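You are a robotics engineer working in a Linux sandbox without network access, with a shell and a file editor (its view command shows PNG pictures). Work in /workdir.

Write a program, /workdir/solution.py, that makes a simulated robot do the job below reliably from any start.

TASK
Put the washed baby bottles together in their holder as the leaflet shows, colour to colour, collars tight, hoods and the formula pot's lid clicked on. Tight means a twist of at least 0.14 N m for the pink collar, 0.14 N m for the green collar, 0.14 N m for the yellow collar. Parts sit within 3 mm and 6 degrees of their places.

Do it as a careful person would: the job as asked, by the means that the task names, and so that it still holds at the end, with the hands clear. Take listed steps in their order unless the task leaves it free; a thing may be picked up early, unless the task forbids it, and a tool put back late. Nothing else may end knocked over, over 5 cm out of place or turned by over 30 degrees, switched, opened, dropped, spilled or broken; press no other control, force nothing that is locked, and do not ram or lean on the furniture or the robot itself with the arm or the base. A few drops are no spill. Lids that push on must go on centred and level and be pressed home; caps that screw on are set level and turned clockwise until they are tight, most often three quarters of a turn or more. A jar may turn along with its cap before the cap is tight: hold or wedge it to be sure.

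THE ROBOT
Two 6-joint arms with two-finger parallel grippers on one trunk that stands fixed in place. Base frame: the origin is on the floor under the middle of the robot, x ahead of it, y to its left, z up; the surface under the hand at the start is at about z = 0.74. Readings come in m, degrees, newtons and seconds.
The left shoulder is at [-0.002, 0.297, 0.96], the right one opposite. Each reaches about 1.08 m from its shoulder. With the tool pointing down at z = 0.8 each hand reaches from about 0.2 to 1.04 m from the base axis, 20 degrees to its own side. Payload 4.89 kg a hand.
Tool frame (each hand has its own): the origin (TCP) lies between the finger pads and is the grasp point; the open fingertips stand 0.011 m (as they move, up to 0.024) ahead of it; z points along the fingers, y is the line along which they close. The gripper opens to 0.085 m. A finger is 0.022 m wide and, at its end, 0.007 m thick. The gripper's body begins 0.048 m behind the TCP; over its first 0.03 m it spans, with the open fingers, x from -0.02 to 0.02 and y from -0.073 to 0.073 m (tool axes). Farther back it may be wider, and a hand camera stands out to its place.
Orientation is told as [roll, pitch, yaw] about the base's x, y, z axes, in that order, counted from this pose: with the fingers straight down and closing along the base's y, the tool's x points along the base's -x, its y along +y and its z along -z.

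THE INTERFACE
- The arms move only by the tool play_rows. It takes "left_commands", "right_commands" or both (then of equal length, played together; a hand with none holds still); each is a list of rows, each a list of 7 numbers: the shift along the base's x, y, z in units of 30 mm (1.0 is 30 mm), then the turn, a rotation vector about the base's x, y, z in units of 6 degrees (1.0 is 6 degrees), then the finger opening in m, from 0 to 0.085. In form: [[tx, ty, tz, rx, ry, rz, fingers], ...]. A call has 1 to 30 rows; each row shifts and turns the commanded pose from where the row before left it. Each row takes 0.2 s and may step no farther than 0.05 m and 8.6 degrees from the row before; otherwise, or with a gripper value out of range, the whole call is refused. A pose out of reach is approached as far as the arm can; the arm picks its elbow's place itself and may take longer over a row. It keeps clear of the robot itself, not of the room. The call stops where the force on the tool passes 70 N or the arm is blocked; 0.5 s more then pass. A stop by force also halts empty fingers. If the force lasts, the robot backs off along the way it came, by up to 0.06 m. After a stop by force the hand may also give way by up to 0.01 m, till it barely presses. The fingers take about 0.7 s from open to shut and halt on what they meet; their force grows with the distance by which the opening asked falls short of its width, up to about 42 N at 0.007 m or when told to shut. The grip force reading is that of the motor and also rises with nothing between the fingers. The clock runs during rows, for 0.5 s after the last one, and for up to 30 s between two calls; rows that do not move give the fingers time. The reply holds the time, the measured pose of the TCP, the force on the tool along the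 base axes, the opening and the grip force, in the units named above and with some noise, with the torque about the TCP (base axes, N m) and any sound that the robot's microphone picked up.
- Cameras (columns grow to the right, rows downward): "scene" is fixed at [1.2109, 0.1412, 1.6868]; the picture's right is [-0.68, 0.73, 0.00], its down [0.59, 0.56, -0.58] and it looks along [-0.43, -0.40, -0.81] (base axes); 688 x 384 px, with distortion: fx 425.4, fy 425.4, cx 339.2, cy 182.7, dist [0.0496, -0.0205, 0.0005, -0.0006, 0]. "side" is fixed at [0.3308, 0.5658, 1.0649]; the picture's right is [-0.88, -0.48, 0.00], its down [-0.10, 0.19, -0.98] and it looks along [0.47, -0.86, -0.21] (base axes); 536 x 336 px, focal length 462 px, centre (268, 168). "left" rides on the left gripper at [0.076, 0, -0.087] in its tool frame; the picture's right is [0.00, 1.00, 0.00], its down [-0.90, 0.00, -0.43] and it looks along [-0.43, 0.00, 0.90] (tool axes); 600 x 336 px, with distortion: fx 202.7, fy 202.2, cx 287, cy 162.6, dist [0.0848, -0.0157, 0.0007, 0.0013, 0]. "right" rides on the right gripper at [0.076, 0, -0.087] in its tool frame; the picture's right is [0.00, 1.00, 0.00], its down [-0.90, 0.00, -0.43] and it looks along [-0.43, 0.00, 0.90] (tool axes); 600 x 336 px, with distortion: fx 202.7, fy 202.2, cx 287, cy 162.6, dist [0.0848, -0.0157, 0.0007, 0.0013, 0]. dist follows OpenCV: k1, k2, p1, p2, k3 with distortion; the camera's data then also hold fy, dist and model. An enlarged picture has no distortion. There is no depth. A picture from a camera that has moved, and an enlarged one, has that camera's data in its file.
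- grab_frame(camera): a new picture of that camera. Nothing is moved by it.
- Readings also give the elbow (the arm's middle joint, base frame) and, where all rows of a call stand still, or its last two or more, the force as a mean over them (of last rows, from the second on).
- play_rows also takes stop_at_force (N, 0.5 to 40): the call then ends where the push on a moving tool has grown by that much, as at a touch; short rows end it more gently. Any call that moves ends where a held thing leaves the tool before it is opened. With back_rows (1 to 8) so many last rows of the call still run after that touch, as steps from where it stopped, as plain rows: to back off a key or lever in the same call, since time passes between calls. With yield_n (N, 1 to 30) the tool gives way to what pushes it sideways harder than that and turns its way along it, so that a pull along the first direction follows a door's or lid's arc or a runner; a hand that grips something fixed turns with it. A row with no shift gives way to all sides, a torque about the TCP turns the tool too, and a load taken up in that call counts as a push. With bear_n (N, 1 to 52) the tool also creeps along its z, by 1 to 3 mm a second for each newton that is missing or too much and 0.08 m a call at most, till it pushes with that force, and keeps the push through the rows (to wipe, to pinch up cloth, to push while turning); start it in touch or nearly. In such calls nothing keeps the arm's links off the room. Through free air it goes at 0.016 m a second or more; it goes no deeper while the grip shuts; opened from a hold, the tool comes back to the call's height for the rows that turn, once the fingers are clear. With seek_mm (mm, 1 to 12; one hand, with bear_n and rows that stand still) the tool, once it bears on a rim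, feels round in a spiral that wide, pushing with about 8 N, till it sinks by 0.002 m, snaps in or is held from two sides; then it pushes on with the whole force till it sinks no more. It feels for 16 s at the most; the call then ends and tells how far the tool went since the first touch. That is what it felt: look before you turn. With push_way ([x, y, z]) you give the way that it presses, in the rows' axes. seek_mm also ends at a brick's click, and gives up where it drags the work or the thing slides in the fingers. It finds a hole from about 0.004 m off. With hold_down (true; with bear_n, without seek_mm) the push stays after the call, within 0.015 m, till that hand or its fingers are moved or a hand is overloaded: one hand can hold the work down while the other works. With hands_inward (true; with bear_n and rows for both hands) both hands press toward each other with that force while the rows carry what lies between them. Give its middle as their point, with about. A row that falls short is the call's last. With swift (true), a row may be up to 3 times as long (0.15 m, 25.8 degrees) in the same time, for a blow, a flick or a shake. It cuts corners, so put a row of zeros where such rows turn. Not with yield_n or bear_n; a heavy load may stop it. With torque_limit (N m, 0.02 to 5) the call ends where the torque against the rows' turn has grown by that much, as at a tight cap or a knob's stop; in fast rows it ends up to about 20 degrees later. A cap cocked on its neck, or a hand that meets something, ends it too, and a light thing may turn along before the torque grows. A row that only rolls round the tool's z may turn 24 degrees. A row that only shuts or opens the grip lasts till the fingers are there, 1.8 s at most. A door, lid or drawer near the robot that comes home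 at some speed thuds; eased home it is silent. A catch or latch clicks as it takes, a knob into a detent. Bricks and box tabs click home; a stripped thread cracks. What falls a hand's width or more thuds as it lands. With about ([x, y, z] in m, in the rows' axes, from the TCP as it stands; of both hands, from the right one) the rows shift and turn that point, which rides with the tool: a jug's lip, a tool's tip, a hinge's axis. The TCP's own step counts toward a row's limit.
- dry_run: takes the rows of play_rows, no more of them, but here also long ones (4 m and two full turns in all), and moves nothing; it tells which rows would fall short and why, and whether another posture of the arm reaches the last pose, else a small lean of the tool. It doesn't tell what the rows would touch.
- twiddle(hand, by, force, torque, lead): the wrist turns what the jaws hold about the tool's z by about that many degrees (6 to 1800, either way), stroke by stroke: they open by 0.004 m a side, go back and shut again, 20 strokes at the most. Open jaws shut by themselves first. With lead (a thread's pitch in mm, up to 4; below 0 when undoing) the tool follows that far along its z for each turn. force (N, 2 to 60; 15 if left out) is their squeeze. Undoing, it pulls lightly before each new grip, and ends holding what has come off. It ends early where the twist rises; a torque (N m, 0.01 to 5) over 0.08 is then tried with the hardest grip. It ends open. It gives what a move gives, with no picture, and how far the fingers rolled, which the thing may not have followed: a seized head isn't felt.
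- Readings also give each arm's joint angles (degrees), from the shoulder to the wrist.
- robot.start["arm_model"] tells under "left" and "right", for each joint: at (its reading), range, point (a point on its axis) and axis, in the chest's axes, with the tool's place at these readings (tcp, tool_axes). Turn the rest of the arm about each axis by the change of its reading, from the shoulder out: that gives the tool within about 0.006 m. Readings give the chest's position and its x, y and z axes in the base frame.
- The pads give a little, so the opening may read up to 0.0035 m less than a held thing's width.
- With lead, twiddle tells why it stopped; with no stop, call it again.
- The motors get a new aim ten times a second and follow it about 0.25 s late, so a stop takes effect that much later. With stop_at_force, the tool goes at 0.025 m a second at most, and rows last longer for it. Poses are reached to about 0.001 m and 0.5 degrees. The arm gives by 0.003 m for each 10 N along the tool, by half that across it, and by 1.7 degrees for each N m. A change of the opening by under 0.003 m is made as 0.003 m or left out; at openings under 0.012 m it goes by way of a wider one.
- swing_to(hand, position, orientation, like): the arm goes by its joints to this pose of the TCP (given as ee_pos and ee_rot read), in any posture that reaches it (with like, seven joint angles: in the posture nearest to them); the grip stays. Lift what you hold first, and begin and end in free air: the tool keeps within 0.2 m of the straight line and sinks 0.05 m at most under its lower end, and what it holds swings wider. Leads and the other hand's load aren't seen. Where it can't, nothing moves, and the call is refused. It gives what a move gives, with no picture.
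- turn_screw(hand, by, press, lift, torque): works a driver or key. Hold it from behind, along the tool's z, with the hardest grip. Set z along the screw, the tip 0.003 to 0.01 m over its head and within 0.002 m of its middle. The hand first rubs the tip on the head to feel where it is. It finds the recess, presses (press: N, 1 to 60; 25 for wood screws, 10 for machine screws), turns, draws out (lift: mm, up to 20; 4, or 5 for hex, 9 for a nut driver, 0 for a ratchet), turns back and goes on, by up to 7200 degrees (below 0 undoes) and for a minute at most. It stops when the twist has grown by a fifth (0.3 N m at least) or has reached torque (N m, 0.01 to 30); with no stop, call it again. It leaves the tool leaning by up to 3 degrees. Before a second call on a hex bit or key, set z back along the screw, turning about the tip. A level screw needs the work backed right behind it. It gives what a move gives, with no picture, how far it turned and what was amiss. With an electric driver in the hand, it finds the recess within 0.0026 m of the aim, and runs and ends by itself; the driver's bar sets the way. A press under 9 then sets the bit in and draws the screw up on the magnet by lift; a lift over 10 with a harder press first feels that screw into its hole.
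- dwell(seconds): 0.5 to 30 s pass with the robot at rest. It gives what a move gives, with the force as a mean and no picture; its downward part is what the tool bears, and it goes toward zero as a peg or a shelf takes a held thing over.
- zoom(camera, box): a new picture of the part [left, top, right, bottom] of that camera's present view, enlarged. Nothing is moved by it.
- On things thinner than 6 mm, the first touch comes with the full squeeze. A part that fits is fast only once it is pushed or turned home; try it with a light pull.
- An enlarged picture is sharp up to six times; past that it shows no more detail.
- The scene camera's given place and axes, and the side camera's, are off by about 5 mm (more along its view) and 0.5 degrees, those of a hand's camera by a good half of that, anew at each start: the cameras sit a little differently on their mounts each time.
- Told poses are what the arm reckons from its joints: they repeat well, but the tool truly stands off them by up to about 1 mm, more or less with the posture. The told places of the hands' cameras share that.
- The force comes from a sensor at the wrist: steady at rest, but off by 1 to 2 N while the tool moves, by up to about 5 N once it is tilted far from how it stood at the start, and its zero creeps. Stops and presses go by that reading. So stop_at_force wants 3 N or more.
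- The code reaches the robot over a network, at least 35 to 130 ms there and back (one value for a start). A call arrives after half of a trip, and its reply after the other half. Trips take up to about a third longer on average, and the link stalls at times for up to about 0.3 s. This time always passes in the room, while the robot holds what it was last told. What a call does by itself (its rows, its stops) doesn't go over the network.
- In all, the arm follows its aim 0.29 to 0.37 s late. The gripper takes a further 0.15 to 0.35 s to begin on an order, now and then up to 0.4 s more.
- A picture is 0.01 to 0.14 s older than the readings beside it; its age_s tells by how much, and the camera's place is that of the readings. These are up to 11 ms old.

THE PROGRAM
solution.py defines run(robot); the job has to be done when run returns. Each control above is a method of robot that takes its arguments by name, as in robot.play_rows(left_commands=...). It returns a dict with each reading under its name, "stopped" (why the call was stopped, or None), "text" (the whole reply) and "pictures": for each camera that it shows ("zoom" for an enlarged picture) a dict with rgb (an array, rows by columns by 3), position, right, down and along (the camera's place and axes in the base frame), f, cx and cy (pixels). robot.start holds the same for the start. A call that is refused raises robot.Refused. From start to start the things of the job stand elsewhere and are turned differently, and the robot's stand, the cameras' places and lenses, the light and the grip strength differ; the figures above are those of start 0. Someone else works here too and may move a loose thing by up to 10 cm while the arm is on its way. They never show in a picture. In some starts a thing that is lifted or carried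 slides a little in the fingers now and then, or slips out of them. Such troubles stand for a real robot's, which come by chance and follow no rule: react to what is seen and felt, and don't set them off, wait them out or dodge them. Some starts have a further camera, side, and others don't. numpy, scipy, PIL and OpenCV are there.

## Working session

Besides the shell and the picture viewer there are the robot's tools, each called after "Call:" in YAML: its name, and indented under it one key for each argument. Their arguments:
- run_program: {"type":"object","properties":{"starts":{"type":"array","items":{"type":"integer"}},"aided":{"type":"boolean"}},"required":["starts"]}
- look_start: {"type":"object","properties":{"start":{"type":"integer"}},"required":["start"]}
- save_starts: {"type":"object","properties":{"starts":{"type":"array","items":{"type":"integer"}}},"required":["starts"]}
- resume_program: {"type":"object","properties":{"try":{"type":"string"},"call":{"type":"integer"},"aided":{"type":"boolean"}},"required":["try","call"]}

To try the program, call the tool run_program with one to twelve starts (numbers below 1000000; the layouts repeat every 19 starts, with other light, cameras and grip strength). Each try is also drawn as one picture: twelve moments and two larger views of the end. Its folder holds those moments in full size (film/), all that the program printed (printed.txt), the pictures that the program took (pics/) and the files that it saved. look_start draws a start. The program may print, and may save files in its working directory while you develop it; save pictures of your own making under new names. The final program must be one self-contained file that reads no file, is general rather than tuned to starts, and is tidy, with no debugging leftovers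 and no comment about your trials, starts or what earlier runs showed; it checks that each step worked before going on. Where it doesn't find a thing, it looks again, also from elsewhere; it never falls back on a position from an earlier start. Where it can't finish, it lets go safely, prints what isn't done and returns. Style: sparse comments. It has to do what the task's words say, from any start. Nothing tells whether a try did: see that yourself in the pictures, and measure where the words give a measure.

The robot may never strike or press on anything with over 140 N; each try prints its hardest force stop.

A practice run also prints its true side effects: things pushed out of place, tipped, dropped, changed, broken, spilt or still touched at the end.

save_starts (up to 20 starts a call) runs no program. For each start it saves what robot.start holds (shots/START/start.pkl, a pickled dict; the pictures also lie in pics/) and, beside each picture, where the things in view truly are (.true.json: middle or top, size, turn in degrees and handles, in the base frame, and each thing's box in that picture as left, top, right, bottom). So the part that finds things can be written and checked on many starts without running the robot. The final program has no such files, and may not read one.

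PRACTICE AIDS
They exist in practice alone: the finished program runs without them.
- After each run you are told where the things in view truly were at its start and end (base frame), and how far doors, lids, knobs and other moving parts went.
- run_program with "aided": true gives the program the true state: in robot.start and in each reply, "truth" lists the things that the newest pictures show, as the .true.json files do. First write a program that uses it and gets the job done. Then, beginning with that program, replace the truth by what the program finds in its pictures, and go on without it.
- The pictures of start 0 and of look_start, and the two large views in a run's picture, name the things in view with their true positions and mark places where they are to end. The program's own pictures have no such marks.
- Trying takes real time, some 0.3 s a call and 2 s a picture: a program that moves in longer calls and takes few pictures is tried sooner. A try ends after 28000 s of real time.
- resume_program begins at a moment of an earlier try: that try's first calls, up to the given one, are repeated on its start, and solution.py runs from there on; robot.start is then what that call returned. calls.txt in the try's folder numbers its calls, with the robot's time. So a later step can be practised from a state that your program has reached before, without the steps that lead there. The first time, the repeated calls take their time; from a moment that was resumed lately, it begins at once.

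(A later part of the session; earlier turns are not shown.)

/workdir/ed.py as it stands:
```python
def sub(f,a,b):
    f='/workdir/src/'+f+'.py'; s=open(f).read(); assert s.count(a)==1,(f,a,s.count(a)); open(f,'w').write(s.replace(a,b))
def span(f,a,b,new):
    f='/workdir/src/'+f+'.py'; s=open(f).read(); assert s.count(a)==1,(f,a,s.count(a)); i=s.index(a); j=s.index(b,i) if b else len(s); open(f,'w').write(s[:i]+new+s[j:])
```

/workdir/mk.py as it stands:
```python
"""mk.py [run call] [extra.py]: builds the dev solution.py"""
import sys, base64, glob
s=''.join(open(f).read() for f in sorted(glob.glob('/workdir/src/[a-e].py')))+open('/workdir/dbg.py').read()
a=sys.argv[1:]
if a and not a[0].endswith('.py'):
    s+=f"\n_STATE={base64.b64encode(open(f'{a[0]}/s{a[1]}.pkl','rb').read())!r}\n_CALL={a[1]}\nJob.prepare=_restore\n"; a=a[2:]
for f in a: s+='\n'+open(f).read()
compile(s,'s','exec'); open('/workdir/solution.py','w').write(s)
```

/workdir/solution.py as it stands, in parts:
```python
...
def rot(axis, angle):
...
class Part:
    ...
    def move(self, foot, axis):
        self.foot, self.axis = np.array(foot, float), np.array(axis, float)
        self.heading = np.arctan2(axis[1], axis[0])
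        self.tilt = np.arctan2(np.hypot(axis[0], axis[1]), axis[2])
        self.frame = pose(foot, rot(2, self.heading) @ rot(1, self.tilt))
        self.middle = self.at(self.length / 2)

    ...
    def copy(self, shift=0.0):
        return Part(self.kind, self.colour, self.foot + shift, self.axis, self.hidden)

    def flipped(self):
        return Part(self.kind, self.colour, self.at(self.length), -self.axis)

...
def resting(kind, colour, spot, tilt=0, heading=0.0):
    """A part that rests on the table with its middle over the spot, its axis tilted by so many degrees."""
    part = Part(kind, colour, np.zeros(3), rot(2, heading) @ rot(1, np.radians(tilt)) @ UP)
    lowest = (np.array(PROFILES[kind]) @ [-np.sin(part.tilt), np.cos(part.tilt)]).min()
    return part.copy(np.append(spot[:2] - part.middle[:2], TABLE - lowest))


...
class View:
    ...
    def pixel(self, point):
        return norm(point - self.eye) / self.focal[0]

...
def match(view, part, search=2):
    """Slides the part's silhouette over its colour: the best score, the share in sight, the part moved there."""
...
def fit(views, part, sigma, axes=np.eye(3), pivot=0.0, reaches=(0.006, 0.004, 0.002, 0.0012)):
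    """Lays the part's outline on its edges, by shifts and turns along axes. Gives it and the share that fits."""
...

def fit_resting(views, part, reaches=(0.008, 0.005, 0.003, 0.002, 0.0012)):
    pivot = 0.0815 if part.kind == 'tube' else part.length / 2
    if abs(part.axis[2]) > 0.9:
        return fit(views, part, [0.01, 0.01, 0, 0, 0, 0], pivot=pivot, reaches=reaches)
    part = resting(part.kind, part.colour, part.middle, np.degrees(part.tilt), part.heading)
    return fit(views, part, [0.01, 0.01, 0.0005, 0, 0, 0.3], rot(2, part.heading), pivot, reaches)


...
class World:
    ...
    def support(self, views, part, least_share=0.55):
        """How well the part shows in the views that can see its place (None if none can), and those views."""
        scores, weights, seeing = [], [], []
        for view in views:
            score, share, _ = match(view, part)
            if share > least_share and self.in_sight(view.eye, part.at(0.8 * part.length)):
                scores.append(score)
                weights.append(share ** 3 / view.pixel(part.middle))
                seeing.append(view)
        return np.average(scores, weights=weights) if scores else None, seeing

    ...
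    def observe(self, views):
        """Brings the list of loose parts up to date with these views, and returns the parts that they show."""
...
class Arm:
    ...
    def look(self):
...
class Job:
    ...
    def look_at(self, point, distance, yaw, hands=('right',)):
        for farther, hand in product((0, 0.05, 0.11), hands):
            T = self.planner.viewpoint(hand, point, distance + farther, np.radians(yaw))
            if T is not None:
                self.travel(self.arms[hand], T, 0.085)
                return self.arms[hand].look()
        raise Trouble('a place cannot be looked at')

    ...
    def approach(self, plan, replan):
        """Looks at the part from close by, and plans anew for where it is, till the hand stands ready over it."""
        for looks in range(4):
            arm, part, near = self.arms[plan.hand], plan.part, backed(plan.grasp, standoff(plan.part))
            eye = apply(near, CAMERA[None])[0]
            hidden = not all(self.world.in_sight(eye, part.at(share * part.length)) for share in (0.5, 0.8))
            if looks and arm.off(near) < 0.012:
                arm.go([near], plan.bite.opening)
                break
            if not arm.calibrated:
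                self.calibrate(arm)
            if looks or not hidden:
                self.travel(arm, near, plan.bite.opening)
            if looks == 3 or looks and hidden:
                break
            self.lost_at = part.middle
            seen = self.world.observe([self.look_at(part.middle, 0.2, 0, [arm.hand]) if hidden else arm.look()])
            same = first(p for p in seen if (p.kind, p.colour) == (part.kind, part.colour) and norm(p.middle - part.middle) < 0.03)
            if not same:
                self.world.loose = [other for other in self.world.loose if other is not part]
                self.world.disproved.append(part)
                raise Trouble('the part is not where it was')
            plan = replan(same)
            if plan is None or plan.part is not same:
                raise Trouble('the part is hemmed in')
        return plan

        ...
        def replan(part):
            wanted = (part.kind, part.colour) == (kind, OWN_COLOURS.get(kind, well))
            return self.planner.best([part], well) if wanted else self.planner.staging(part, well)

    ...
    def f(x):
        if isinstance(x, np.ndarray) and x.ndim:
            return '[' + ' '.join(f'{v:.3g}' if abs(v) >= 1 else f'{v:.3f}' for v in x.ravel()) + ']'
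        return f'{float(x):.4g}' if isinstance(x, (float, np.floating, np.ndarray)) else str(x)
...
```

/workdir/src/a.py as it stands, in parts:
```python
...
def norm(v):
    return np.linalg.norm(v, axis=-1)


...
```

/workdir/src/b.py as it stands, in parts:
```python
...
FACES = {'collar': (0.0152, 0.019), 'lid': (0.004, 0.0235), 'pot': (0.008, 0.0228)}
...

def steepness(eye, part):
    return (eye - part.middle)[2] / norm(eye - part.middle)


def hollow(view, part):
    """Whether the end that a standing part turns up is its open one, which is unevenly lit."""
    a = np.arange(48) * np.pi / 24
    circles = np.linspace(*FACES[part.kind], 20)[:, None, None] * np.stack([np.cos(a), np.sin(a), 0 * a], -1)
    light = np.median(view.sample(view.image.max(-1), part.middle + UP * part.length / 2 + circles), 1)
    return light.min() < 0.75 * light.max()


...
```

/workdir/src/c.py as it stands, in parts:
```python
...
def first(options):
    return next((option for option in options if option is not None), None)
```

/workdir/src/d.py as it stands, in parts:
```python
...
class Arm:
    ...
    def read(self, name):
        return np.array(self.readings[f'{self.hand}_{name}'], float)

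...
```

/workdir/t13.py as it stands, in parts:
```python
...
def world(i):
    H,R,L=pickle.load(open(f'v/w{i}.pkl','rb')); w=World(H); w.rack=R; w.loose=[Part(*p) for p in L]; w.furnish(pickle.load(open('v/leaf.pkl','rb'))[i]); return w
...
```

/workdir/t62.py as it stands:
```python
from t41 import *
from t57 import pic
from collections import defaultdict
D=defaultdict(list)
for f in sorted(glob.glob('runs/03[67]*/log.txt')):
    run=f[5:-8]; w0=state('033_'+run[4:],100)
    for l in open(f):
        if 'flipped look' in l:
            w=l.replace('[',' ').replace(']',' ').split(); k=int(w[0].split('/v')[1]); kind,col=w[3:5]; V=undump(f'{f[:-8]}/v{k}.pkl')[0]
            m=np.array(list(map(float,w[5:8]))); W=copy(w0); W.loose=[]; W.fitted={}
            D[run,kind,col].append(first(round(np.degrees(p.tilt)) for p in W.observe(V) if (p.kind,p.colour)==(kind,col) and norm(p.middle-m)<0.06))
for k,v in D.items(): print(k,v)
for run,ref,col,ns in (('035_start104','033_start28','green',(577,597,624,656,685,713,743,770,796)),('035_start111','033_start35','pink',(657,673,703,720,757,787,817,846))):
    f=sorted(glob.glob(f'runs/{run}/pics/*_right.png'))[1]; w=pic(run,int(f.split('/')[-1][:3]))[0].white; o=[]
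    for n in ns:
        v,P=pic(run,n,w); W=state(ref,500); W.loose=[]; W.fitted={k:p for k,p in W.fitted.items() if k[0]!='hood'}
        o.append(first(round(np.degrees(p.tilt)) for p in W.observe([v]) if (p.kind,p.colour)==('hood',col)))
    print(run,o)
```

```bash
cd /workdir && cp final_035.py solution.py && cat > /tmp/e.py <<'EOF'
from ed import *
span('b','def fit_resting(','def steepness(','''def stances(part):
    """A standing cap or cup looks much the same either way up."""
    return [part, part.flipped()] if abs(part.axis[2]) > 0.9 and part.kind in ('hood', *FACES) else [part]


def fit_resting(views, part, either_way=True):
    pivot, reaches = 0.0815 if part.kind == 'tube' else part.length / 2, (0.008, 0.005, 0.003, 0.002, 0.0012)
    if abs(part.axis[2]) < 0.9:
        part = resting(part.kind, part.colour, part.middle, np.degrees(part.tilt), part.heading)
        return fit(views, part, [0.01, 0.01, 0.0005, 0, 0, 0.3], rot(2, part.heading), pivot, reaches)
    best, share = max((fit(views, way, [0.01, 0.01, 0, 0, 0, 0], pivot=pivot, reaches=reaches)
                       for way in (stances(part) if either_way else [part])), key=lambda f: f[1])
    return part.copy(best.middle - part.middle), share


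def tell_way_up(view, part):
    """Puts right which way up a standing part is taken to be, from a close view."""
    ways = sorted(stances(part), key=lambda way: -way.axis[2])
    if len(ways) == 1 or view.pixel(part.middle) > 0.0013 or steepness(view.eye, part) < 0.5:
        return
    if part.kind == 'hood':
        upright, inverted = (fit_resting([view], way, False)[1] for way in ways)
        way = ways[int(inverted > upright + 0.07)]
    else:
        way = ways[int(hollow(view, part) != (part.kind == 'pot'))]
    part.move(way.foot, way.axis)


''')
sub('c','''            score, share, _ = match(view, part)
            if share > least_share''','''            score, share = max(match(view, way)[:2] for way in stances(part))
            if share > least_share''')
sub('d','''            seen = self.world.observe([self.look_at(part.middle, 0.2, 0, [arm.hand]) if hidden else arm.look()])
''','''            view = self.look_at(part.middle, 0.2, 0, [arm.hand]) if hidden else arm.look()
            seen = self.world.observe([view])
''')
sub('d','''            plan = replan(same)
''','''            tell_way_up(view, same)
            plan = replan(same)
''')
EOF
PYTHONPATH=. python /tmp/e.py; grep -n "fit_resting(" src/[a-d].py; cat t41.py dev.py; cat t54.py
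```

```text
src/b.py:263:def fit_resting(views, part, either_way=True):
src/b.py:279:        upright, inverted = (fit_resting([view], way, False)[1] for way in ways)
src/c.py:96:                            yield fit_resting([view], part)[0] if abs(part.axis[2]) < 0.9 else part
src/c.py:126:                    part, share = fit_resting(seeing, guess)
src/c.py:139:                part, share = fit_resting(seeing, part) if seeing else (part, 0)
"""replays close looks before takes: pose errors against truth"""
from t29 import *
import re
def things(tr): return tr['things'] if isinstance(tr,dict) else tr
def cases(runs):
    for f in sorted(sum((glob.glob(f'runs/{r}*/log.txt') for r in runs),[])):
        for l in open(f):
            w=l.split()
            if w[1]=='take': c,v=w[0].split('/v'); yield f.split('/')[1],int(c),int(v),w[2],w[3],w[4]
if __name__=='__main__':
  E=[]
  for run,c,k,hand,kind,col in cases(['029','030']):
    if kind!='tube' or hand!='right': continue
    w=state(run,c) if glob.glob(f'runs/{run}/s[0-9]*.pkl') and min(int(f.split('/s')[-1][:-4]) for f in glob.glob(f'runs/{run}/s[0-9]*.pkl'))<=c else None
    if w is None: continue
    V,T,held,tr=undump(f'runs/{run}/v{k}.pkl'); v=V[0]
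    f=[p for p in w.observe(V) if p.kind=='tube']
    if not f: continue
    p=min(f,key=lambda p:norm(p.middle-T[:3,3]))
    t=min([np.array(t['centre']) for t in things(tr) if t['name']=='vent tube'],key=lambda t:norm(t-p.middle))
    if abs(p.axis[2])>0.5: continue
    p0=resting('tube','blue',p.middle,80.5,p.heading); p1=fit_resting(V,p0)[0]; R=rot(2,p1.heading)
    ps=[p,p1]+[fit(V,p1,[0.01,0.01,s,0,0,0.3],R,0.0815,(0.003,0.002,0.0012))[0] for s in (0.0002,0.0005,0.002)]
    e=[1000*(q.middle-t) for q in ps]; E.append([norm(x) for x in e]); ray=(p.middle-v.eye)/norm(p.middle-v.eye)
    print(run[4:],k,round(np.degrees(np.arccos(-ray[2]))),*[x.round(1) for x in e[1::2]],e[-1].round(1))
  print(np.mean(E,0),np.percentile(E,90,axis=0),np.max(E,0))
import glob, pickle, time, sys, json
src=''.join(open(f).read() for f in sorted(glob.glob('/workdir/src/[a-e].py')))
exec(compile(src,'sol','exec'))
import cam
from tile import tile
from truth import truth
np.set_printoptions(precision=4,suppress=True,linewidth=170)
def start(i): return pickle.load(open(f'/workdir/shots/{i}/start.pkl','rb'))
def draw(img,view,part,col=(0,255,0),s=1):
    P,N=outline(view,part)
    for u in view.project(P): cv2.circle(img,(int((u[0]+.5)*s),int((u[1]+.5)*s)),1 if s>1 else 0,col,-1)
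def bgr(view,s=1):
    return cv2.resize(np.clip(view.image*view.white,0,255).astype(np.uint8)[:,:,::-1],None,fx=s,fy=s,interpolation=cv2.INTER_CUBIC)
def undump(name):
    ds,*more=pickle.load(open(name,'rb')); V=[]
    for d in ds:
        v=View.__new__(View); v.__dict__.update(d); v.image=(d['rgb']/d['white']).astype(np.float32); v.chroma=v.image@CHROMA.T; V.append(v)
    return (V,*more)
NAMES={'vent tube':('tube','blue'),'teat':('teat','amber'),'formula pot':('pot','purple'),'formula pot lid':('lid','purple')}
for c in ('pink','green','yellow'): NAMES.update({c+' baby bottle':('bottle',c),c+' collar':('collar',c),c+' hood':('hood',c)})
"""replays the first survey of runs, against truth"""
from t41 import *
for i,f in enumerate(sorted(sum((glob.glob(f'runs/{r}*/log.txt') for r in sys.argv[2:]),[]))):
    if i%2!=int(sys.argv[1]): continue
    run=f.split('/')[1]; S=sorted(int(g.split('/s')[-1][:-4]) for g in glob.glob(f'runs/{run}/s[0-9]*.pkl'))
    if not S or S[0]>80: continue
    d=pickle.load(open(f'runs/{run}/s{S[0]}.pkl','rb')); w=state(run,S[0]); w.loose=[]; w.fitted={}; w.holder=w.room
    D=[undump(f'runs/{run}/v{k}.pkl') for k in range(10)]; V=[x[0][0] for x in D]
    for v in V[:4]: v.remount(d['arms']['right'][0])
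    T={}
    for x in D:
        for t in things(x[3] or []):
            if t['name'] in NAMES: T[t['name'],tuple(np.round(t['centre'],2))]=t
    t0=time.time(); F=w.observe(V); out=[]
    for p in F:
        ts=[t for t in T.values() if NAMES[t['name']]==(p.kind,p.colour)]
        if not ts:
            if p.kind!='lid': out.append((p.kind,p.colour,'no truth'))
            continue
        e=min(norm(np.array(t['centre'])-p.middle) for t in ts)
        if e>0.01: out.append((p.kind,p.colour,p.middle.round(3),round(1000*e),round(np.degrees(p.tilt)),round(float(p.certainty),2)))
    print(run,len(F),'%.1fs'%(time.time()-t0),out,flush=True)
```

```bash
cd /workdir && python - <<'EOF'
s=open('t62.py').read()
s=s.replace("D=defaultdict(list)","""D=defaultdict(list)
def tw(v,p): tell_way_up(v,p); return round(np.degrees(p.tilt))""")
s=s.replace("first(round(np.degrees(p.tilt)) for p in W.observe(V)","first(tw(V[0],p) for p in W.observe(V)").replace("first(round(np.degrees(p.tilt)) for p in W.observe([v])","first(tw(v,p) for p in W.observe([v])")
open('t62.py','w').write(s)
s=open('t42.py').read()
s=s.replace("""    for p in F:
        ts=""","""    for p in F:
        if (p.kind,p.colour)==(kind,col) and norm(p.middle-T[:3,3])<0.16: tell_way_up(V[0],p)
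        ts=""")
open('t42.py','w').write(s)
EOF
python t62.py
```

```text
('036_start0', 'collar', 'green') [0, 0, 0]
('036_start0', 'hood', 'pink') [180, 180, 180]
('036_start0', 'pot', 'purple') [180, 180, 180]
('037_start20', 'collar', 'green') [180, 180, 180]
('037_start20', 'lid', 'purple') [180, 180, 180]
('037_start20', 'collar', 'pink') [180, 180, 180]
('037_start20', 'pot', 'purple') [180, 180, 180]
('037_start20', 'collar', 'yellow') [180, 180, 180]
('037_start28', 'collar', 'green') [180, 180, 180]
('037_start28', 'lid', 'purple') [90, 90, 90]
('037_start28', 'collar', 'pink') [180, 180, 180]
('037_start28', 'collar', 'yellow') [180, 180, 180]
('037_start35', 'collar', 'green') [180, 180, 180]
('037_start35', 'pot', 'purple') [180, 180, 180]
('037_start35', 'collar', 'yellow') [180, 180, 180]
('037_start7', 'collar', 'green') [180, 180, 180]
('037_start7', 'lid', 'purple') [90, 90, 90]
('037_start7', 'collar', 'pink') [180, 180, 180]
('037_start7', 'pot', 'purple') [180, 180, 180]
('037_start7', 'collar', 'yellow') [180, 180, 180]
035_start104 [0, 180, 180, 180, 180, 180, 180, 180, 180]
035_start111 [0, 180, 180, 180, 180, 180, 180, 180]
```

```bash
cd /workdir && (timeout 560 python t42.py 0 033 031 030 > /tmp/o0 2>&1 & timeout 560 python t42.py 1 033 031 030 > /tmp/o1 2>&1; wait); cat /tmp/o0 /tmp/o1
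```

```text
030_start17 19 collar pink err 14 tilt 90 0 0.73 
031_start0 35 collar yellow err 17 tilt 0 0 0.79 
031_start11 54 pot purple err 14 tilt 0 0 0.94 
033_start10 23 hood green err 32 tilt 0 0 0.7 
033_start32 39 hood yellow err 5 tilt 90 0 0.97 
033_start35 16 pot purple err 29 tilt 0 0 0.58 
6 1144 [0.1518 0.4346 1.1281]
030_start0 17 tube blue err 29 tilt 80 80 0.57 
030_start11 49 teat amber err 14 tilt 0 0 0.83 
030_start16 16 pot purple err 18 tilt 0 0 0.92 
030_start16 60 hood yellow err 10 tilt 180 29 0.83 TARGET
030_start17 14 hood yellow err 250 tilt 0 0 0.81 
030_start2 14 collar yellow err 22 tilt 90 0 0.83 
033_start20 28 collar green err 252 tilt 0 0 0.63 
033_start32 25 hood yellow err 1 tilt 90 0 0.86 
8 1108 [0.1381 0.4245 1.3435]
```

```bash
cd /workdir && grep "flipped look" runs/036_start0/log.txt | head -4; cat x2.py; (timeout 560 python t54.py 0 033 031 030 > /tmp/o0 2>&1 & timeout 560 python t54.py 1 033 031 030 > /tmp/o1 2>&1; wait); cat /tmp/o0 /tmp/o1
```

```text
249/v5 flipped look collar green [0.480 -0.160 0.750] err [0.0, 0.0, 0.0] tilt 0/0
251/v6 flipped look collar green [0.480 -0.160 0.750] err [0.0, 0.0, 0.0] tilt 0/0
253/v7 flipped look collar green [0.480 -0.160 0.750] err [0.0, 0.0, 0.0] tilt 0/0
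311/v18 flipped look hood pink [0.480 -0.280 0.763] err [1.0, -1.0, 0.0] tilt 0/180
def _work(self):
    w=self.world
    for kind,well in (('collar','green'),('lid','purple'),('collar','pink'),('pot','purple'),('collar','yellow')):
        get=lambda: first(p for p in w.loose if (p.kind,p.colour)==(kind,well))
        try:
            p=get(); w.loose[w.loose.index(p)]=p.flipped()
            for _ in range(1 if kind=='lid' else 3):
                if get().axis[2]>0.9: break
                plan=self.planner.staging(get(),well)
                if plan is None: raise Trouble('no plan')
                arm=self.arms[plan.hand]
                if not arm.calibrated: self.calibrate(arm)
                p=get(); q=fit_resting([self.look_at(p.middle,0.2,0)],p.flipped())[0].flipped(); w.loose[w.loose.index(p)]=q
                plan=self.planner.staging(q,well); self.travel(self.arms[plan.hand],backed(plan.grasp,standoff(q)),plan.bite.opening)
                self.take(plan); self.set_down()
            p=get()
            for d,yaw in ((0.17,0),(0.17,70),(0.2,-70)):
                self.look_at(p.middle,d,yaw); note('flipped look',kind,well,p.middle,versus(None,p))
        except Trouble as e:
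            note('TROUBLE',kind,e); self.recover(well)
    self.survey(0.28)
Job.work=_work
030_start0 17 2.0s []
030_start11 17 9.4s []
030_start15 17 4.3s []
030_start17 17 3.4s []
030_start2 17 12.4s []
030_start7 17 2.3s []
031_start0 17 2.3s []
031_start11 17 10.3s []
031_start15 17 2.3s []
031_start3 17 5.0s []
033_start0 17 3.8s []
033_start20 17 2.8s []
033_start24 17 5.6s []
033_start28 17 2.0s []
033_start32 17 1.9s []
033_start35 17 21.0s []
030_start10 17 8.1s []
030_start12 17 9.5s []
030_start16 17 2.0s []
030_start18 17 7.2s []
030_start3 17 4.9s []
030_start8 17 6.0s []
031_start10 17 10.8s []
031_start12 17 7.6s []
031_start2 17 9.4s []
031_start7 17 2.2s []
033_start10 17 12.3s []
033_start23 17 4.2s []
033_start25 17 2.1s []
033_start3 17 4.9s []
033_start33 17 14.6s []
033_start7 17 2.4s []
```

```bash
cd /workdir && python mk.py && cp -r src src_038
```

```text
(no output)
```

Call:
run_program:
  starts: [104,111]
  aided: true

```text
start 104: the program ran to its end; ended at 1362 s after 734 calls; force stops 0; side effects: none; picture: runs/038_start104/film.png
truly, at the start (base frame, m): pink baby bottle middle [0.812, -0.505, 0.795], turned 60.0 degrees; vent tube middle [0.475, 0.001, 0.751], turned -156.0 degrees; teat middle [0.501, -0.158, 0.759], turned 99.0 degrees; green baby bottle middle [0.623, 0.175, 0.795], turned -14.0 degrees; vent tube middle [0.537, 0.087, 0.751], turned -1.0 degrees; teat middle [0.578, -0.071, 0.759], turned -166.0 degrees; yellow baby bottle middle [0.763, -0.135, 0.795], turned -122.0 degrees; vent tube middle [0.778, -0.046, 0.751], turned -81.0 degrees; teat middle [0.574, -0.416, 0.759], turned -113.0 degrees; formula pot middle [0.673, -0.374, 0.771], turned 105.0 degrees; pink collar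 middle [0.42, -0.121, 0.75], turned 107.0 degrees; pink hood middle [0.434, -0.467, 0.763], turned -47.0 degrees; green collar middle [0.504, -0.312, 0.75], turned 109.0 degrees; green hood middle [0.46, -0.222, 0.763], turned -104.0 degrees; yellow collar middle [0.562, -0.234, 0.75], turned 32.0 degrees; yellow hood middle [0.374, 0.154, 0.763], turned -57.0 degrees
truly, at the end (base frame, m): pink baby bottle middle [0.657, -0.034, 0.801], turned -27.0 degrees; vent tube middle [0.658, -0.035, 0.822], turned 15.0 degrees; teat middle [0.658, -0.035, 0.878], turned -33.0 degrees; green baby bottle middle [0.657, -0.114, 0.801], turned -167.0 degrees; vent tube middle [0.658, -0.114, 0.822], turned -125.0 degrees; teat middle [0.658, -0.114, 0.878], turned 49.0 degrees; yellow baby bottle middle [0.655, -0.194, 0.801], turned 77.0 degrees; vent tube middle [0.655, -0.194, 0.822], turned 59.0 degrees; teat middle [0.655, -0.194, 0.878], turned 106.0 degrees; formula pot middle [0.656, -0.275, 0.777], turned 115.0 degrees; pink collar middle [0.657, -0.034, 0.855], turned -118.0 degrees; pink hood middle [0.657, -0.034, 0.88], turned 3.0 degrees; green collar middle [0.657, -0.114, 0.855], turned -35.0 degrees; green hood middle [0.657, -0.114, 0.88], turned -104.0 degrees; yellow collar middle [0.655, -0.194, 0.855], turned -160.0 degrees; yellow hood middle [0.374, 0.154, 0.763], turned -57.0 degrees
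At the pink well: the part slipped out of the fingers.
At the yellow well: the right arm did not get there: None.
At the yellow well: the right arm did not get there: None.
At the yellow well: the right arm did not get there: None.
At the yellow well: the right arm did not get there: None.
At the yellow well: the right arm did not get there: None.
At the yellow well: the right arm did not get there: None.
At the yellow well: the right arm did not get there: None.
At the yellow well: the right arm did not get there: None.
At the yellow well: the right arm did not get there: None.
At the yellow well: the right arm did not get there: None.
At the yellow well: the right arm did not get there: None.
At the yellow well: the right arm did not get there: None.
While putting that right: the right arm did not get there: None.
While putting that right: the right arm did not get there: None.
Not done: hood in the yellow well.

start 111: the program ran to its end; ended at 1249 s after 647 calls; force stops 0; side effects: none; picture: runs/038_start111/film.png
truly, at the start (base frame, m): pink baby bottle middle [0.718, -0.663, 0.795], turned 173.0 degrees; vent tube middle [0.817, -0.01, 0.751], turned -11.0 degrees; teat middle [0.437, 0.069, 0.759], turned 16.0 degrees; green baby bottle middle [0.581, 0.018, 0.795], turned 13.0 degrees; vent tube middle [0.536, -0.133, 0.751], turned -168.0 degrees; teat middle [0.736, -0.453, 0.759], turned 91.0 degrees; yellow baby bottle middle [0.616, -0.057, 0.795], turned 89.0 degrees; vent tube middle [0.763, -0.261, 0.751], turned 55.0 degrees; teat middle [0.467, -0.593, 0.759], turned 11.0 degrees; formula pot middle [0.765, -0.367, 0.771], turned 118.0 degrees; pink collar middle [0.547, -0.365, 0.75], turned 147.0 degrees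; pink hood middle [0.713, -0.521, 0.763], turned -179.0 degrees; green collar middle [0.576, -0.544, 0.75], turned -170.0 degrees; green hood middle [0.504, -0.484, 0.763], turned -88.0 degrees; yellow collar middle [0.585, -0.665, 0.75], turned 147.0 degrees; yellow hood middle [0.483, -0.252, 0.763], turned -159.0 degrees
truly, at the end (base frame, m): pink baby bottle middle [0.654, -0.184, 0.801], turned 118.0 degrees; vent tube middle [0.653, -0.343, 0.822], turned 146.0 degrees; teat middle [0.655, -0.184, 0.878], turned -121.0 degrees; green baby bottle middle [0.654, -0.264, 0.801], turned -121.0 degrees; vent tube middle [0.655, -0.184, 0.822], turned 43.0 degrees; teat middle [0.653, -0.344, 0.878], turned 8.0 degrees; yellow baby bottle middle [0.654, -0.344, 0.801], turned -33.0 degrees; vent tube middle [0.655, -0.264, 0.822], turned 155.0 degrees; teat middle [0.655, -0.263, 0.878], turned -53.0 degrees; formula pot middle [0.654, -0.424, 0.777], turned 117.0 degrees; pink collar middle [0.654, -0.184, 0.855], turned -40.0 degrees; pink hood middle [0.654, -0.184, 0.88], turned -149.0 degrees; green collar middle [0.654, -0.264, 0.855], turned -83.0 degrees; green hood middle [0.654, -0.264, 0.88], turned -68.0 degrees; yellow collar middle [0.654, -0.344, 0.855], turned 94.0 degrees; yellow hood middle [0.654, -0.344, 0.88], turned -169.0 degrees
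At the purple well: there is no way to take the part.
At the purple well: there is no way to take the part.
At the purple well: there is no way to take the part.
At the purple well: there is no way to take the part.
At the purple well: there is no way to take the part.
At the purple well: there is no way to take the part.
At the purple well: there is no way to take the part.
The bottles and the pot are put together.
```

```bash
cd /workdir && grep -n "TROUBLE\|take" runs/038_start104/log.txt | tail -40 | cut -c1-220; echo; tail -30 runs/038_start111/log.txt | cut -c1-220; cat dbg.py
```

```text
3:24/v10 take right bottle pink [0.812 -0.504 0.795] 0.9413 err [0.4, 0.9, -0.0] tilt 0/0 open 0.07 slant 30 False 
7:39/v12 take right bottle pink [0.360 -0.279 0.795] 0.759 err [-0.1, 0.9, 0.0] tilt 0/0 open 0.07 slant 0 True 
12:58/v14 take right bottle green [0.623 0.176 0.795] 0.8052 err [0.4, 0.6, -0.0] tilt 0/0 open 0.07 slant 0 True 
18:78/v16 take right bottle yellow [0.763 -0.134 0.795] 0.6896 err [0.0, 0.9, 0.0] tilt 0/0 open 0.07 slant 0 True 
23:98/v18 take right tube blue [0.476 0.002 0.751] 0.8422 err [0.9, 0.8, -0.3] tilt 80/80 open 0.054 slant 45 True 
32:125/v21 take right tube blue [0.538 0.088 0.751] 0.8525 err [0.7, 0.7, 0.2] tilt 80/80 open 0.054 slant 40 True 
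41:151/v24 take right tube blue [0.779 -0.045 0.751] 0.8538 err [0.9, 1.4, 0.0] tilt 80/80 open 0.054 slant -95 False 
45:167/v26 take right tube blue [0.482 -0.022 0.751] 0.9063 err [0.0, 0.9, 0.2] tilt 80/81 open 0.054 slant 40 True 
54:193/v29 take right teat amber [0.502 -0.157 0.759] 0.9022 err [0.6, 0.8, 0.0] tilt 0/0 open 0.053 slant 0 True 
64:215/v32 take right teat amber [0.579 -0.070 0.759] 0.9309 err [0.5, 0.9, 0.0] tilt 0/0 open 0.053 slant 5 True 
74:238/v35 take right teat amber [0.575 -0.415 0.759] 0.9186 err [0.6, 0.8, 0.0] tilt 0/0 open 0.053 slant 5 True 
84:261/v38 take right collar pink [0.421 -0.120 0.750] 0.8159 err [0.7, 0.9, 0.0] tilt 0/0 open 0.068 slant 0 True 
87:267/v38 TROUBLE pink ('collar',) the part slipped out of the fingers
93:280/v43 take right collar pink [0.421 -0.119 0.750] 0.8431 err [-0.3, 0.8, 0.0] tilt 0/0 open 0.068 slant 0 True 
108:380/v46 take right collar green [0.504 -0.311 0.750] 0.841 err [0.1, 1.4, 0.0] tilt 0/0 open 0.068 slant 0 True 
122:480/v49 take right collar yellow [0.562 -0.232 0.750] 0.9127 err [0.1, 1.6, 0.0] tilt 0/0 open 0.068 slant 0 True 
133:553/v52 take right hood pink [0.435 -0.465 0.763] 0.9036 err [0.5, 2.3, 0.0] tilt 0/0 open 0.068 slant -15 True 
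142:580/v54 take right hood green [0.460 -0.221 0.763] 0.8455 err [-0.1, 1.0, 0.0] tilt 0/0 open 0.068 slant 0 True 
152:606/v56 TROUBLE yellow ('hood',) the right arm did not get there: None
156:613/v58 TROUBLE yellow ('hood',) the right arm did not get there: None
159:620/v60 TROUBLE yellow ('hood',) the right arm did not get there: None
163:627/v62 TROUBLE yellow ('hood',) the right arm did not get there: None
167:634/v64 TROUBLE yellow ('hood',) the right arm did not get there: None
170:641/v66 TROUBLE yellow ('hood',) the right arm did not get there: None
173:648/v68 TROUBLE yellow ('hood',) the right arm did not get there: None
177:655/v70 TROUBLE yellow ('hood',) the right arm did not get there: None
181:662/v72 TROUBLE yellow ('hood',) the right arm did not get there: None
184:669/v74 TROUBLE yellow ('hood',) the right arm did not get there: None
187:676/v76 TROUBLE yellow ('hood',) the right arm did not get there: None
190:683/v78 TROUBLE yellow ('hood',) the right arm did not get there: None
192:686/v78 TROUBLE in recovery the right arm did not get there: None
195:689/v78 TROUBLE in recovery the right arm did not get there: None
198:698/v81 take right pot purple [0.674 -0.372 0.771] 0.908 err [1.1, 1.7, -0.0] tilt 0/0 open 0.07 slant 0 True 
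203:717/v83 take right lid purple [0.769 -0.373 0.746] 0.9365 T? open 0.074 slant 0 True 

569/v65 TROUBLE purple ('lid',) there is no way to take the part
575/v67   track 0.9629 [-0.998 0.161]
575/v67   confirm lid 0.28 [-1.16 3.92] T?
575/v67 TROUBLE purple ('lid',) there is no way to take the part
581/v69   track 0.957 [0.127 -0.162]
581/v69   confirm lid 0.244 [-1.41 3.87] T?
583/v70 TROUBLE purple ('lid',) there is no way to take the part
589/v72   track 0.9761 [-0.042 0.145]
589/v72   confirm lid 0.272 [-1.3 3.68] T?
591/v73 TROUBLE purple ('lid',) there is no way to take the part
597/v75   track 0.9693 [0.114 -0.182]
597/v75   confirm lid 0.236 [-1.31 3.57] T?
599/v76 TROUBLE purple ('lid',) there is no way to take the part
605/v78   track 0.9667 [-0.188 0.276]
605/v78   confirm lid 0.28 [-1.19 4.17] T?
607/v79 TROUBLE purple ('lid',) there is no way to take the part
613/v81   track 0.9666 [-0.089 -0.040]
613/v81   confirm lid 0.256 [-2 3.14] T?
615/v82 TROUBLE purple ('lid',) there is no way to take the part
621/v84   track 0.9714 [0.103 -0.135]
621/v84   confirm lid 0.288 [-1.39 3.54] T?
624/v85 take right lid purple [0.924 -0.578 0.746] 0.9333 T? open 0.063 slant 5 True 
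629/v85   width 0.0556 27.4
632/v86   track 0.9195 [0.403 -0.404]
632/v86   in hand 0.7011 0.9832 [-0.034 0.134 1.88] prior T? fit T?
638/v86   lowered 0.007066 [0.500 -0.200 0.500]
640/v86   hop 0.003766 [17.7 -17.5] [0.300 0.500 2.4]
642/v86   pressed 0.0008658 12 
643/v86    ! None heard: snap
643/v86   pressed 6.579e-05 18 heard: snap


import pickle as _pk, time as _t
_S = {'n': 0, 'truth': None, 'log': open('log.txt', 'w'), 'calls': 0, 'time': 0}
_NAMES = {'vent tube': ('tube', 'blue'), 'teat': ('teat', 'amber'), 'formula pot': ('pot', 'purple'), 'formula pot lid': ('lid', 'purple')}
for _c in ('pink', 'green', 'yellow'):
    _NAMES.update({_c + ' baby bottle': ('bottle', _c), _c + ' collar': ('collar', _c), _c + ' hood': ('hood', _c)})


def note(*a):
    def f(x):
        if isinstance(x, np.ndarray) and x.ndim:
            return '[' + ' '.join(f'{v:.3g}' if abs(v) >= 1 else f'{v:.3f}' for v in x.ravel()) + ']'
        return f'{float(x):.4g}' if isinstance(x, (float, np.floating, np.ndarray)) else str(x)
    print(f"{_S['calls']}/v{_S['n'] - 1}", *map(f, a), file=_S['log'], flush=True)


def versus(arm, part):
    T = _S['truth']
    if not T: return ''
    T = T['things'] if isinstance(T, dict) else T
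    T = [t for t in T if _NAMES.get(t['name']) == (part.kind, part.colour)]
    if not T: return 'T?'
    key = 'centre' if 'centre' in T[0] else 'middle'
    t = min(T, key=lambda t: norm(np.array(t[key]) - part.middle))
    return 'err ' + str(np.round(1000 * (part.middle - np.array(t[key])), 1).tolist()) + f" tilt {np.degrees(part.tilt):.0f}/{t.get('tilt')}"


class _Spy:
    def __init__(self, robot):
        self._r, self.start, self.Refused = robot, robot.start, robot.Refused
    def __getattr__(self, name):
        def call(**kw):
            _S['calls'] += 1
            r = getattr(self._r, name)(**kw)
            if r.get('truth'): _S['truth'] = r['truth']
            odd = [l for l in r['text'].splitlines() if l.startswith('heard') or 'reach' in l or 'other arm' in l]
            if odd or (r.get('stopped') and not kw.get('stop_at_force') and not kw.get('seek_mm')): note('   !', r.get('stopped'), *[l[:110] for l in odd])
            return r
        return call


_look = Arm.look
def _look_saved(self, *a, **k):
    v = _look(self, *a, **k)
    d = {k: x for k, x in v.__dict__.items() if k not in ('image', 'chroma')}
    d['rgb'] = np.round(v.image * v.white).astype(np.uint8)
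    _pk.dump(([d], self.pose, self.held and (self.held.kind, self.held.colour, self.held.foot, self.held.axis), _S['truth']), open(f"v{_S['n']}.pkl", 'wb'))
    _S['n'] += 1
    return v
Arm.look = _look_saved
_run = run
def run(robot):
    _run(_Spy(robot))


def checkpoint(job):
    w = job.world
    P = lambda p: (p.kind, p.colour, p.foot, p.axis)
    _pk.dump(dict(holder=w.holder, room=w.room, rack=w.rack, furniture=w.furniture, loose=[P(p) for p in w.loose],
                  fitted={k: P(p) for k, p in w.fitted.items()}, active=job.active.hand, done=job.done,
                  arms={h: (a.mount, a.white, a.opening) for h, a in job.arms.items()}), open(f"s{_S['calls']}.pkl", 'wb'))


def _restore(job):
    import base64
    d = _pk.loads(base64.b64decode(_STATE))
    w = job.world = World(d['holder'])
    w.room, w.rack, w.furniture = d['room'], d['rack'], d['furniture']
    w.loose = [Part(*p) for p in d['loose']]; w.fitted = {k: Part(*p) for k, p in d['fitted'].items()}
    job.planner = Planner(w, lambda hand: job.arms[hand].joints); job.active = job.arms[d['active']]
    for h, a in job.arms.items(): a.mount, a.white, a.opening = d['arms'][h]
    for a in job.arms.values(): a.calibrated = not np.allclose(a.mount, np.eye(4))
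    job.done = d.get('done', set(w.fitted))
    _S['calls'] = _CALL
```

```bash
cd /workdir && sed -n 146,200p runs/038_start104/log.txt | cut -c1-260; sed -n 598,615p runs/038_start104/calls.txt | cut -c1-250; cat t29.py; grep -n "TROUBLE\|take" runs/038_start111/log.txt | tail -22 | cut -c1-200
```

```text
594/v55   lowered 0.008294 [0.200 0.300 1.2]
596/v55   hop 0.007494 [-25.9 -25] [-0.700 0.000 6.8]
599/v55   pressed 0.001694 12 
600/v55    ! None heard: snap
600/v55   pressed 0.0001939 18 heard: snap
606/v56    ! None right hand out of reach, approached as far as the arm can: row 9 (row 9: the arm would meet the other arm; sho
606/v56 TROUBLE yellow ('hood',) the right arm did not get there: None
608/v56    ! None right hand out of reach, approached as far as the arm can: row 1 (row 1: the arm would meet the other arm; sho
612/v58   track 0.9794 [0.114 0.179]
613/v58    ! None right hand out of reach, approached as far as the arm can: row 14 (row 14: the arm would meet the other arm; s
613/v58 TROUBLE yellow ('hood',) the right arm did not get there: None
619/v60   track 0.9537 [-0.135 0.128]
620/v60    ! None right hand out of reach, approached as far as the arm can: row 15 (row 15: the arm would meet the other arm; s
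620/v60 TROUBLE yellow ('hood',) the right arm did not get there: None
622/v60    ! None right hand out of reach, approached as far as the arm can: row 1 (row 1: the arm would meet the other arm; sho
626/v62   track 0.969 [-0.015 -0.220]
627/v62    ! None right hand out of reach, approached as far as the arm can: row 15 (row 15: the arm would meet the other arm; s
627/v62 TROUBLE yellow ('hood',) the right arm did not get there: None
629/v62    ! None right hand out of reach, approached as far as the arm can: row 1 (row 1: the arm would meet the other arm; sho
633/v64   track 0.9914 [0.061 0.090]
634/v64    ! None right hand out of reach, approached as far as the arm can: row 14 (row 14: the arm would meet the other arm; s
634/v64 TROUBLE yellow ('hood',) the right arm did not get there: None
640/v66   track 0.9845 [-0.128 0.004]
641/v66    ! None right hand out of reach, approached as far as the arm can: row 14 (row 14: the arm would meet the other arm; s
641/v66 TROUBLE yellow ('hood',) the right arm did not get there: None
647/v68   track 0.9897 [0.034 -0.128]
648/v68    ! None right hand out of reach, approached as far as the arm can: row 15 (row 15: the arm would meet the other arm; s
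648/v68 TROUBLE yellow ('hood',) the right arm did not get there: None
650/v68    ! None right hand out of reach, approached as far as the arm can: row 1 (row 1: the arm would meet the other arm; sho
654/v70   track 0.9948 [0.151 0.165]
655/v70    ! None right hand out of reach, approached as far as the arm can: row 15 (row 15: the arm would meet the other arm; s
655/v70 TROUBLE yellow ('hood',) the right arm did not get there: None
657/v70    ! None right hand out of reach, approached as far as the arm can: row 2 (row 2: the arm would meet the other arm; sho
661/v72   track 0.9932 [-0.072 -0.197]
662/v72    ! None right hand out of reach, approached as far as the arm can: row 14 (row 14: the arm would meet the other arm; s
662/v72 TROUBLE yellow ('hood',) the right arm did not get there: None
668/v74   track 0.9812 [0.021 0.142]
669/v74    ! None right hand out of reach, approached as far as the arm can: row 14 (row 14: the arm would meet the other arm; s
669/v74 TROUBLE yellow ('hood',) the right arm did not get there: None
675/v76   track 0.9706 [0.014 -0.083]
676/v76    ! None right hand out of reach, approached as far as the arm can: row 14 (row 14: the arm would meet the other arm; s
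676/v76 TROUBLE yellow ('hood',) the right arm did not get there: None
682/v78   track 0.9914 [0.007 0.026]
683/v78    ! None right hand out of reach, approached as far as the arm can: row 14 (row 14: the arm would meet the other arm; s
683/v78 TROUBLE yellow ('hood',) the right arm did not get there: None
686/v78    ! None right hand out of reach, approached as far as the arm can: row 1 (row 1: the arm would meet the other arm; sho
686/v78 TROUBLE in recovery the right arm did not get there: None
688/v78    ! None right hand out of reach, approached as far as the arm can: row 1 (row 1: the arm would meet the other arm; sho
689/v78    ! None right hand out of reach, approached as far as the arm can: row 1 (row 1: the arm would meet the other arm; sho
689/v78 TROUBLE in recovery the right arm did not get there: None
691/v78    ! None right hand out of reach, approached as far as the arm can: row 1 (row 1: the arm would meet the other arm; sho
695/v80   track 0.983 [-0.029 -0.001]
698/v81 take right pot purple [0.674 -0.372 0.771] 0.908 err [1.1, 1.7, -0.0] tilt 0/0 open 0.07 slant 0 True 
703/v81   width 0.05 33.5
706/v82   track 0.9459 [-0.230 0.298]
598 1107.3 s play_rows
599 1109.0 s play_rows
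600 1110.7 s play_rows
601 1111.6 s play_rows
602 1113.3 s play_rows
603 1115.2 s play_rows
604 1119.2 s play_rows
605 1119.3 s grab_frame
606 1122.2 s play_rows
607 1123.5 s play_rows
608 1124.4 s play_rows
609 1130.3 s play_rows
610 1130.4 s grab_frame
611 1132.7 s play_rows
612 1132.8 s grab_frame
613 1136.7 s play_rows
614 1138.0 s play_rows
615 1140.0 s play_rows
from dev import *
def state(run,c):
    S=sorted(int(f.split('/s')[-1][:-4]) for f in glob.glob(f'runs/{run}/s[0-9]*.pkl'))
    d=pickle.load(open(f'runs/{run}/s{max(s for s in S if s<=c)}.pkl','rb'))
    w=World(d['holder']); w.room,w.rack,w.furniture=d['room'],d['rack'],d['furniture']; w.loose=[Part(*p) for p in d['loose']]; w.fitted={k:Part(*p) for k,p in d['fitted'].items()}
    return w
if __name__=='__main__':
    w=state(sys.argv[1],int(sys.argv[2])); print([(p.kind,p.colour,p.middle.round(3)) for p in w.loose])
    V,T,held,tr=undump(f'runs/{sys.argv[1]}/v{sys.argv[3]}.pkl')
    print([(p.kind,p.colour,p.middle.round(3),round(float(p.certainty),2)) for p in w.observe(V)])
    print([(p.kind,p.colour,w.support(V,p)[0],match(V[0],p)[:2],w.in_sight(V[0].eye,p.middle)) for p in w.loose], w.room[:2,3])
31:124/v23 take right tube blue [0.763 -0.261 0.751] 0.9087 err [-0.2, 0.4, -0.2] tilt 80/80 open 0.054 slant 80 False 
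35:140/v25 take right tube blue [0.521 -0.138 0.751] 0.8392 err [0.2, 0.5, -0.0] tilt 80/81 open 0.054 slant 40 True 
45:177/v33 take right tube blue [0.819 -0.007 0.760] 0.6745 err [2.3, 2.6, 8.7] tilt 95/80 open 0.021 slant -90 False 
49:193/v35 take right tube blue [0.519 -0.140 0.751] 0.9038 err [-0.2, 0.5, 0.3] tilt 80/81 open 0.054 slant 40 True 
58:219/v38 take right teat amber [0.437 0.070 0.759] 0.8885 err [0.3, 1.3, -0.0] tilt 0/0 open 0.053 slant 0 True 
68:242/v41 take right teat amber [0.466 -0.593 0.759] 0.9542 err [-1.1, 0.4, -0.0] tilt 0/0 open 0.053 slant 0 True 
78:264/v45 take right teat amber [0.736 -0.452 0.759] 0.9443 err [-0.2, 0.6, -0.0] tilt 0/0 open 0.053 slant 0 True 
88:287/v48 take right collar pink [0.546 -0.364 0.750] 0.8427 err [-0.5, 0.6, 0.0] tilt 0/0 open 0.068 slant 0 True 
99:360/v51 take right collar green [0.576 -0.543 0.750] 0.8744 err [-0.2, 1.3, 0.0] tilt 0/0 open 0.068 slant 0 True 
110:425/v54 take right collar yellow [0.584 -0.664 0.750] 0.8191 err [-0.5, 0.5, 0.0] tilt 0/0 open 0.068 slant 15 True 
121:486/v57 take right hood pink [0.713 -0.521 0.763] 0.9223 err [-0.4, 0.1, -0.0] tilt 0/0 open 0.068 slant 0 True 
130:508/v59 take right hood green [0.504 -0.484 0.763] 0.8687 err [-0.5, 0.5, -0.0] tilt 0/0 open 0.068 slant 0 True 
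139:529/v61 take right hood yellow [0.484 -0.251 0.763] 0.7948 err [0.7, 0.7, 0.0] tilt 0/0 open 0.068 slant 0 True 
148:555/v64 take right pot purple [0.764 -0.367 0.771] 0.8249 err [-0.8, 0.4, -0.0] tilt 0/0 open 0.07 slant 0 True 
153:569/v65 TROUBLE purple ('lid',) there is no way to take the part
156:575/v67 TROUBLE purple ('lid',) there is no way to take the part
159:583/v70 TROUBLE purple ('lid',) there is no way to take the part
162:591/v73 TROUBLE purple ('lid',) there is no way to take the part
165:599/v76 TROUBLE purple ('lid',) there is no way to take the part
168:607/v79 TROUBLE purple ('lid',) there is no way to take the part
171:615/v82 TROUBLE purple ('lid',) there is no way to take the part
174:624/v85 take right lid purple [0.924 -0.578 0.746] 0.9333 T? open 0.063 slant 5 True 
```

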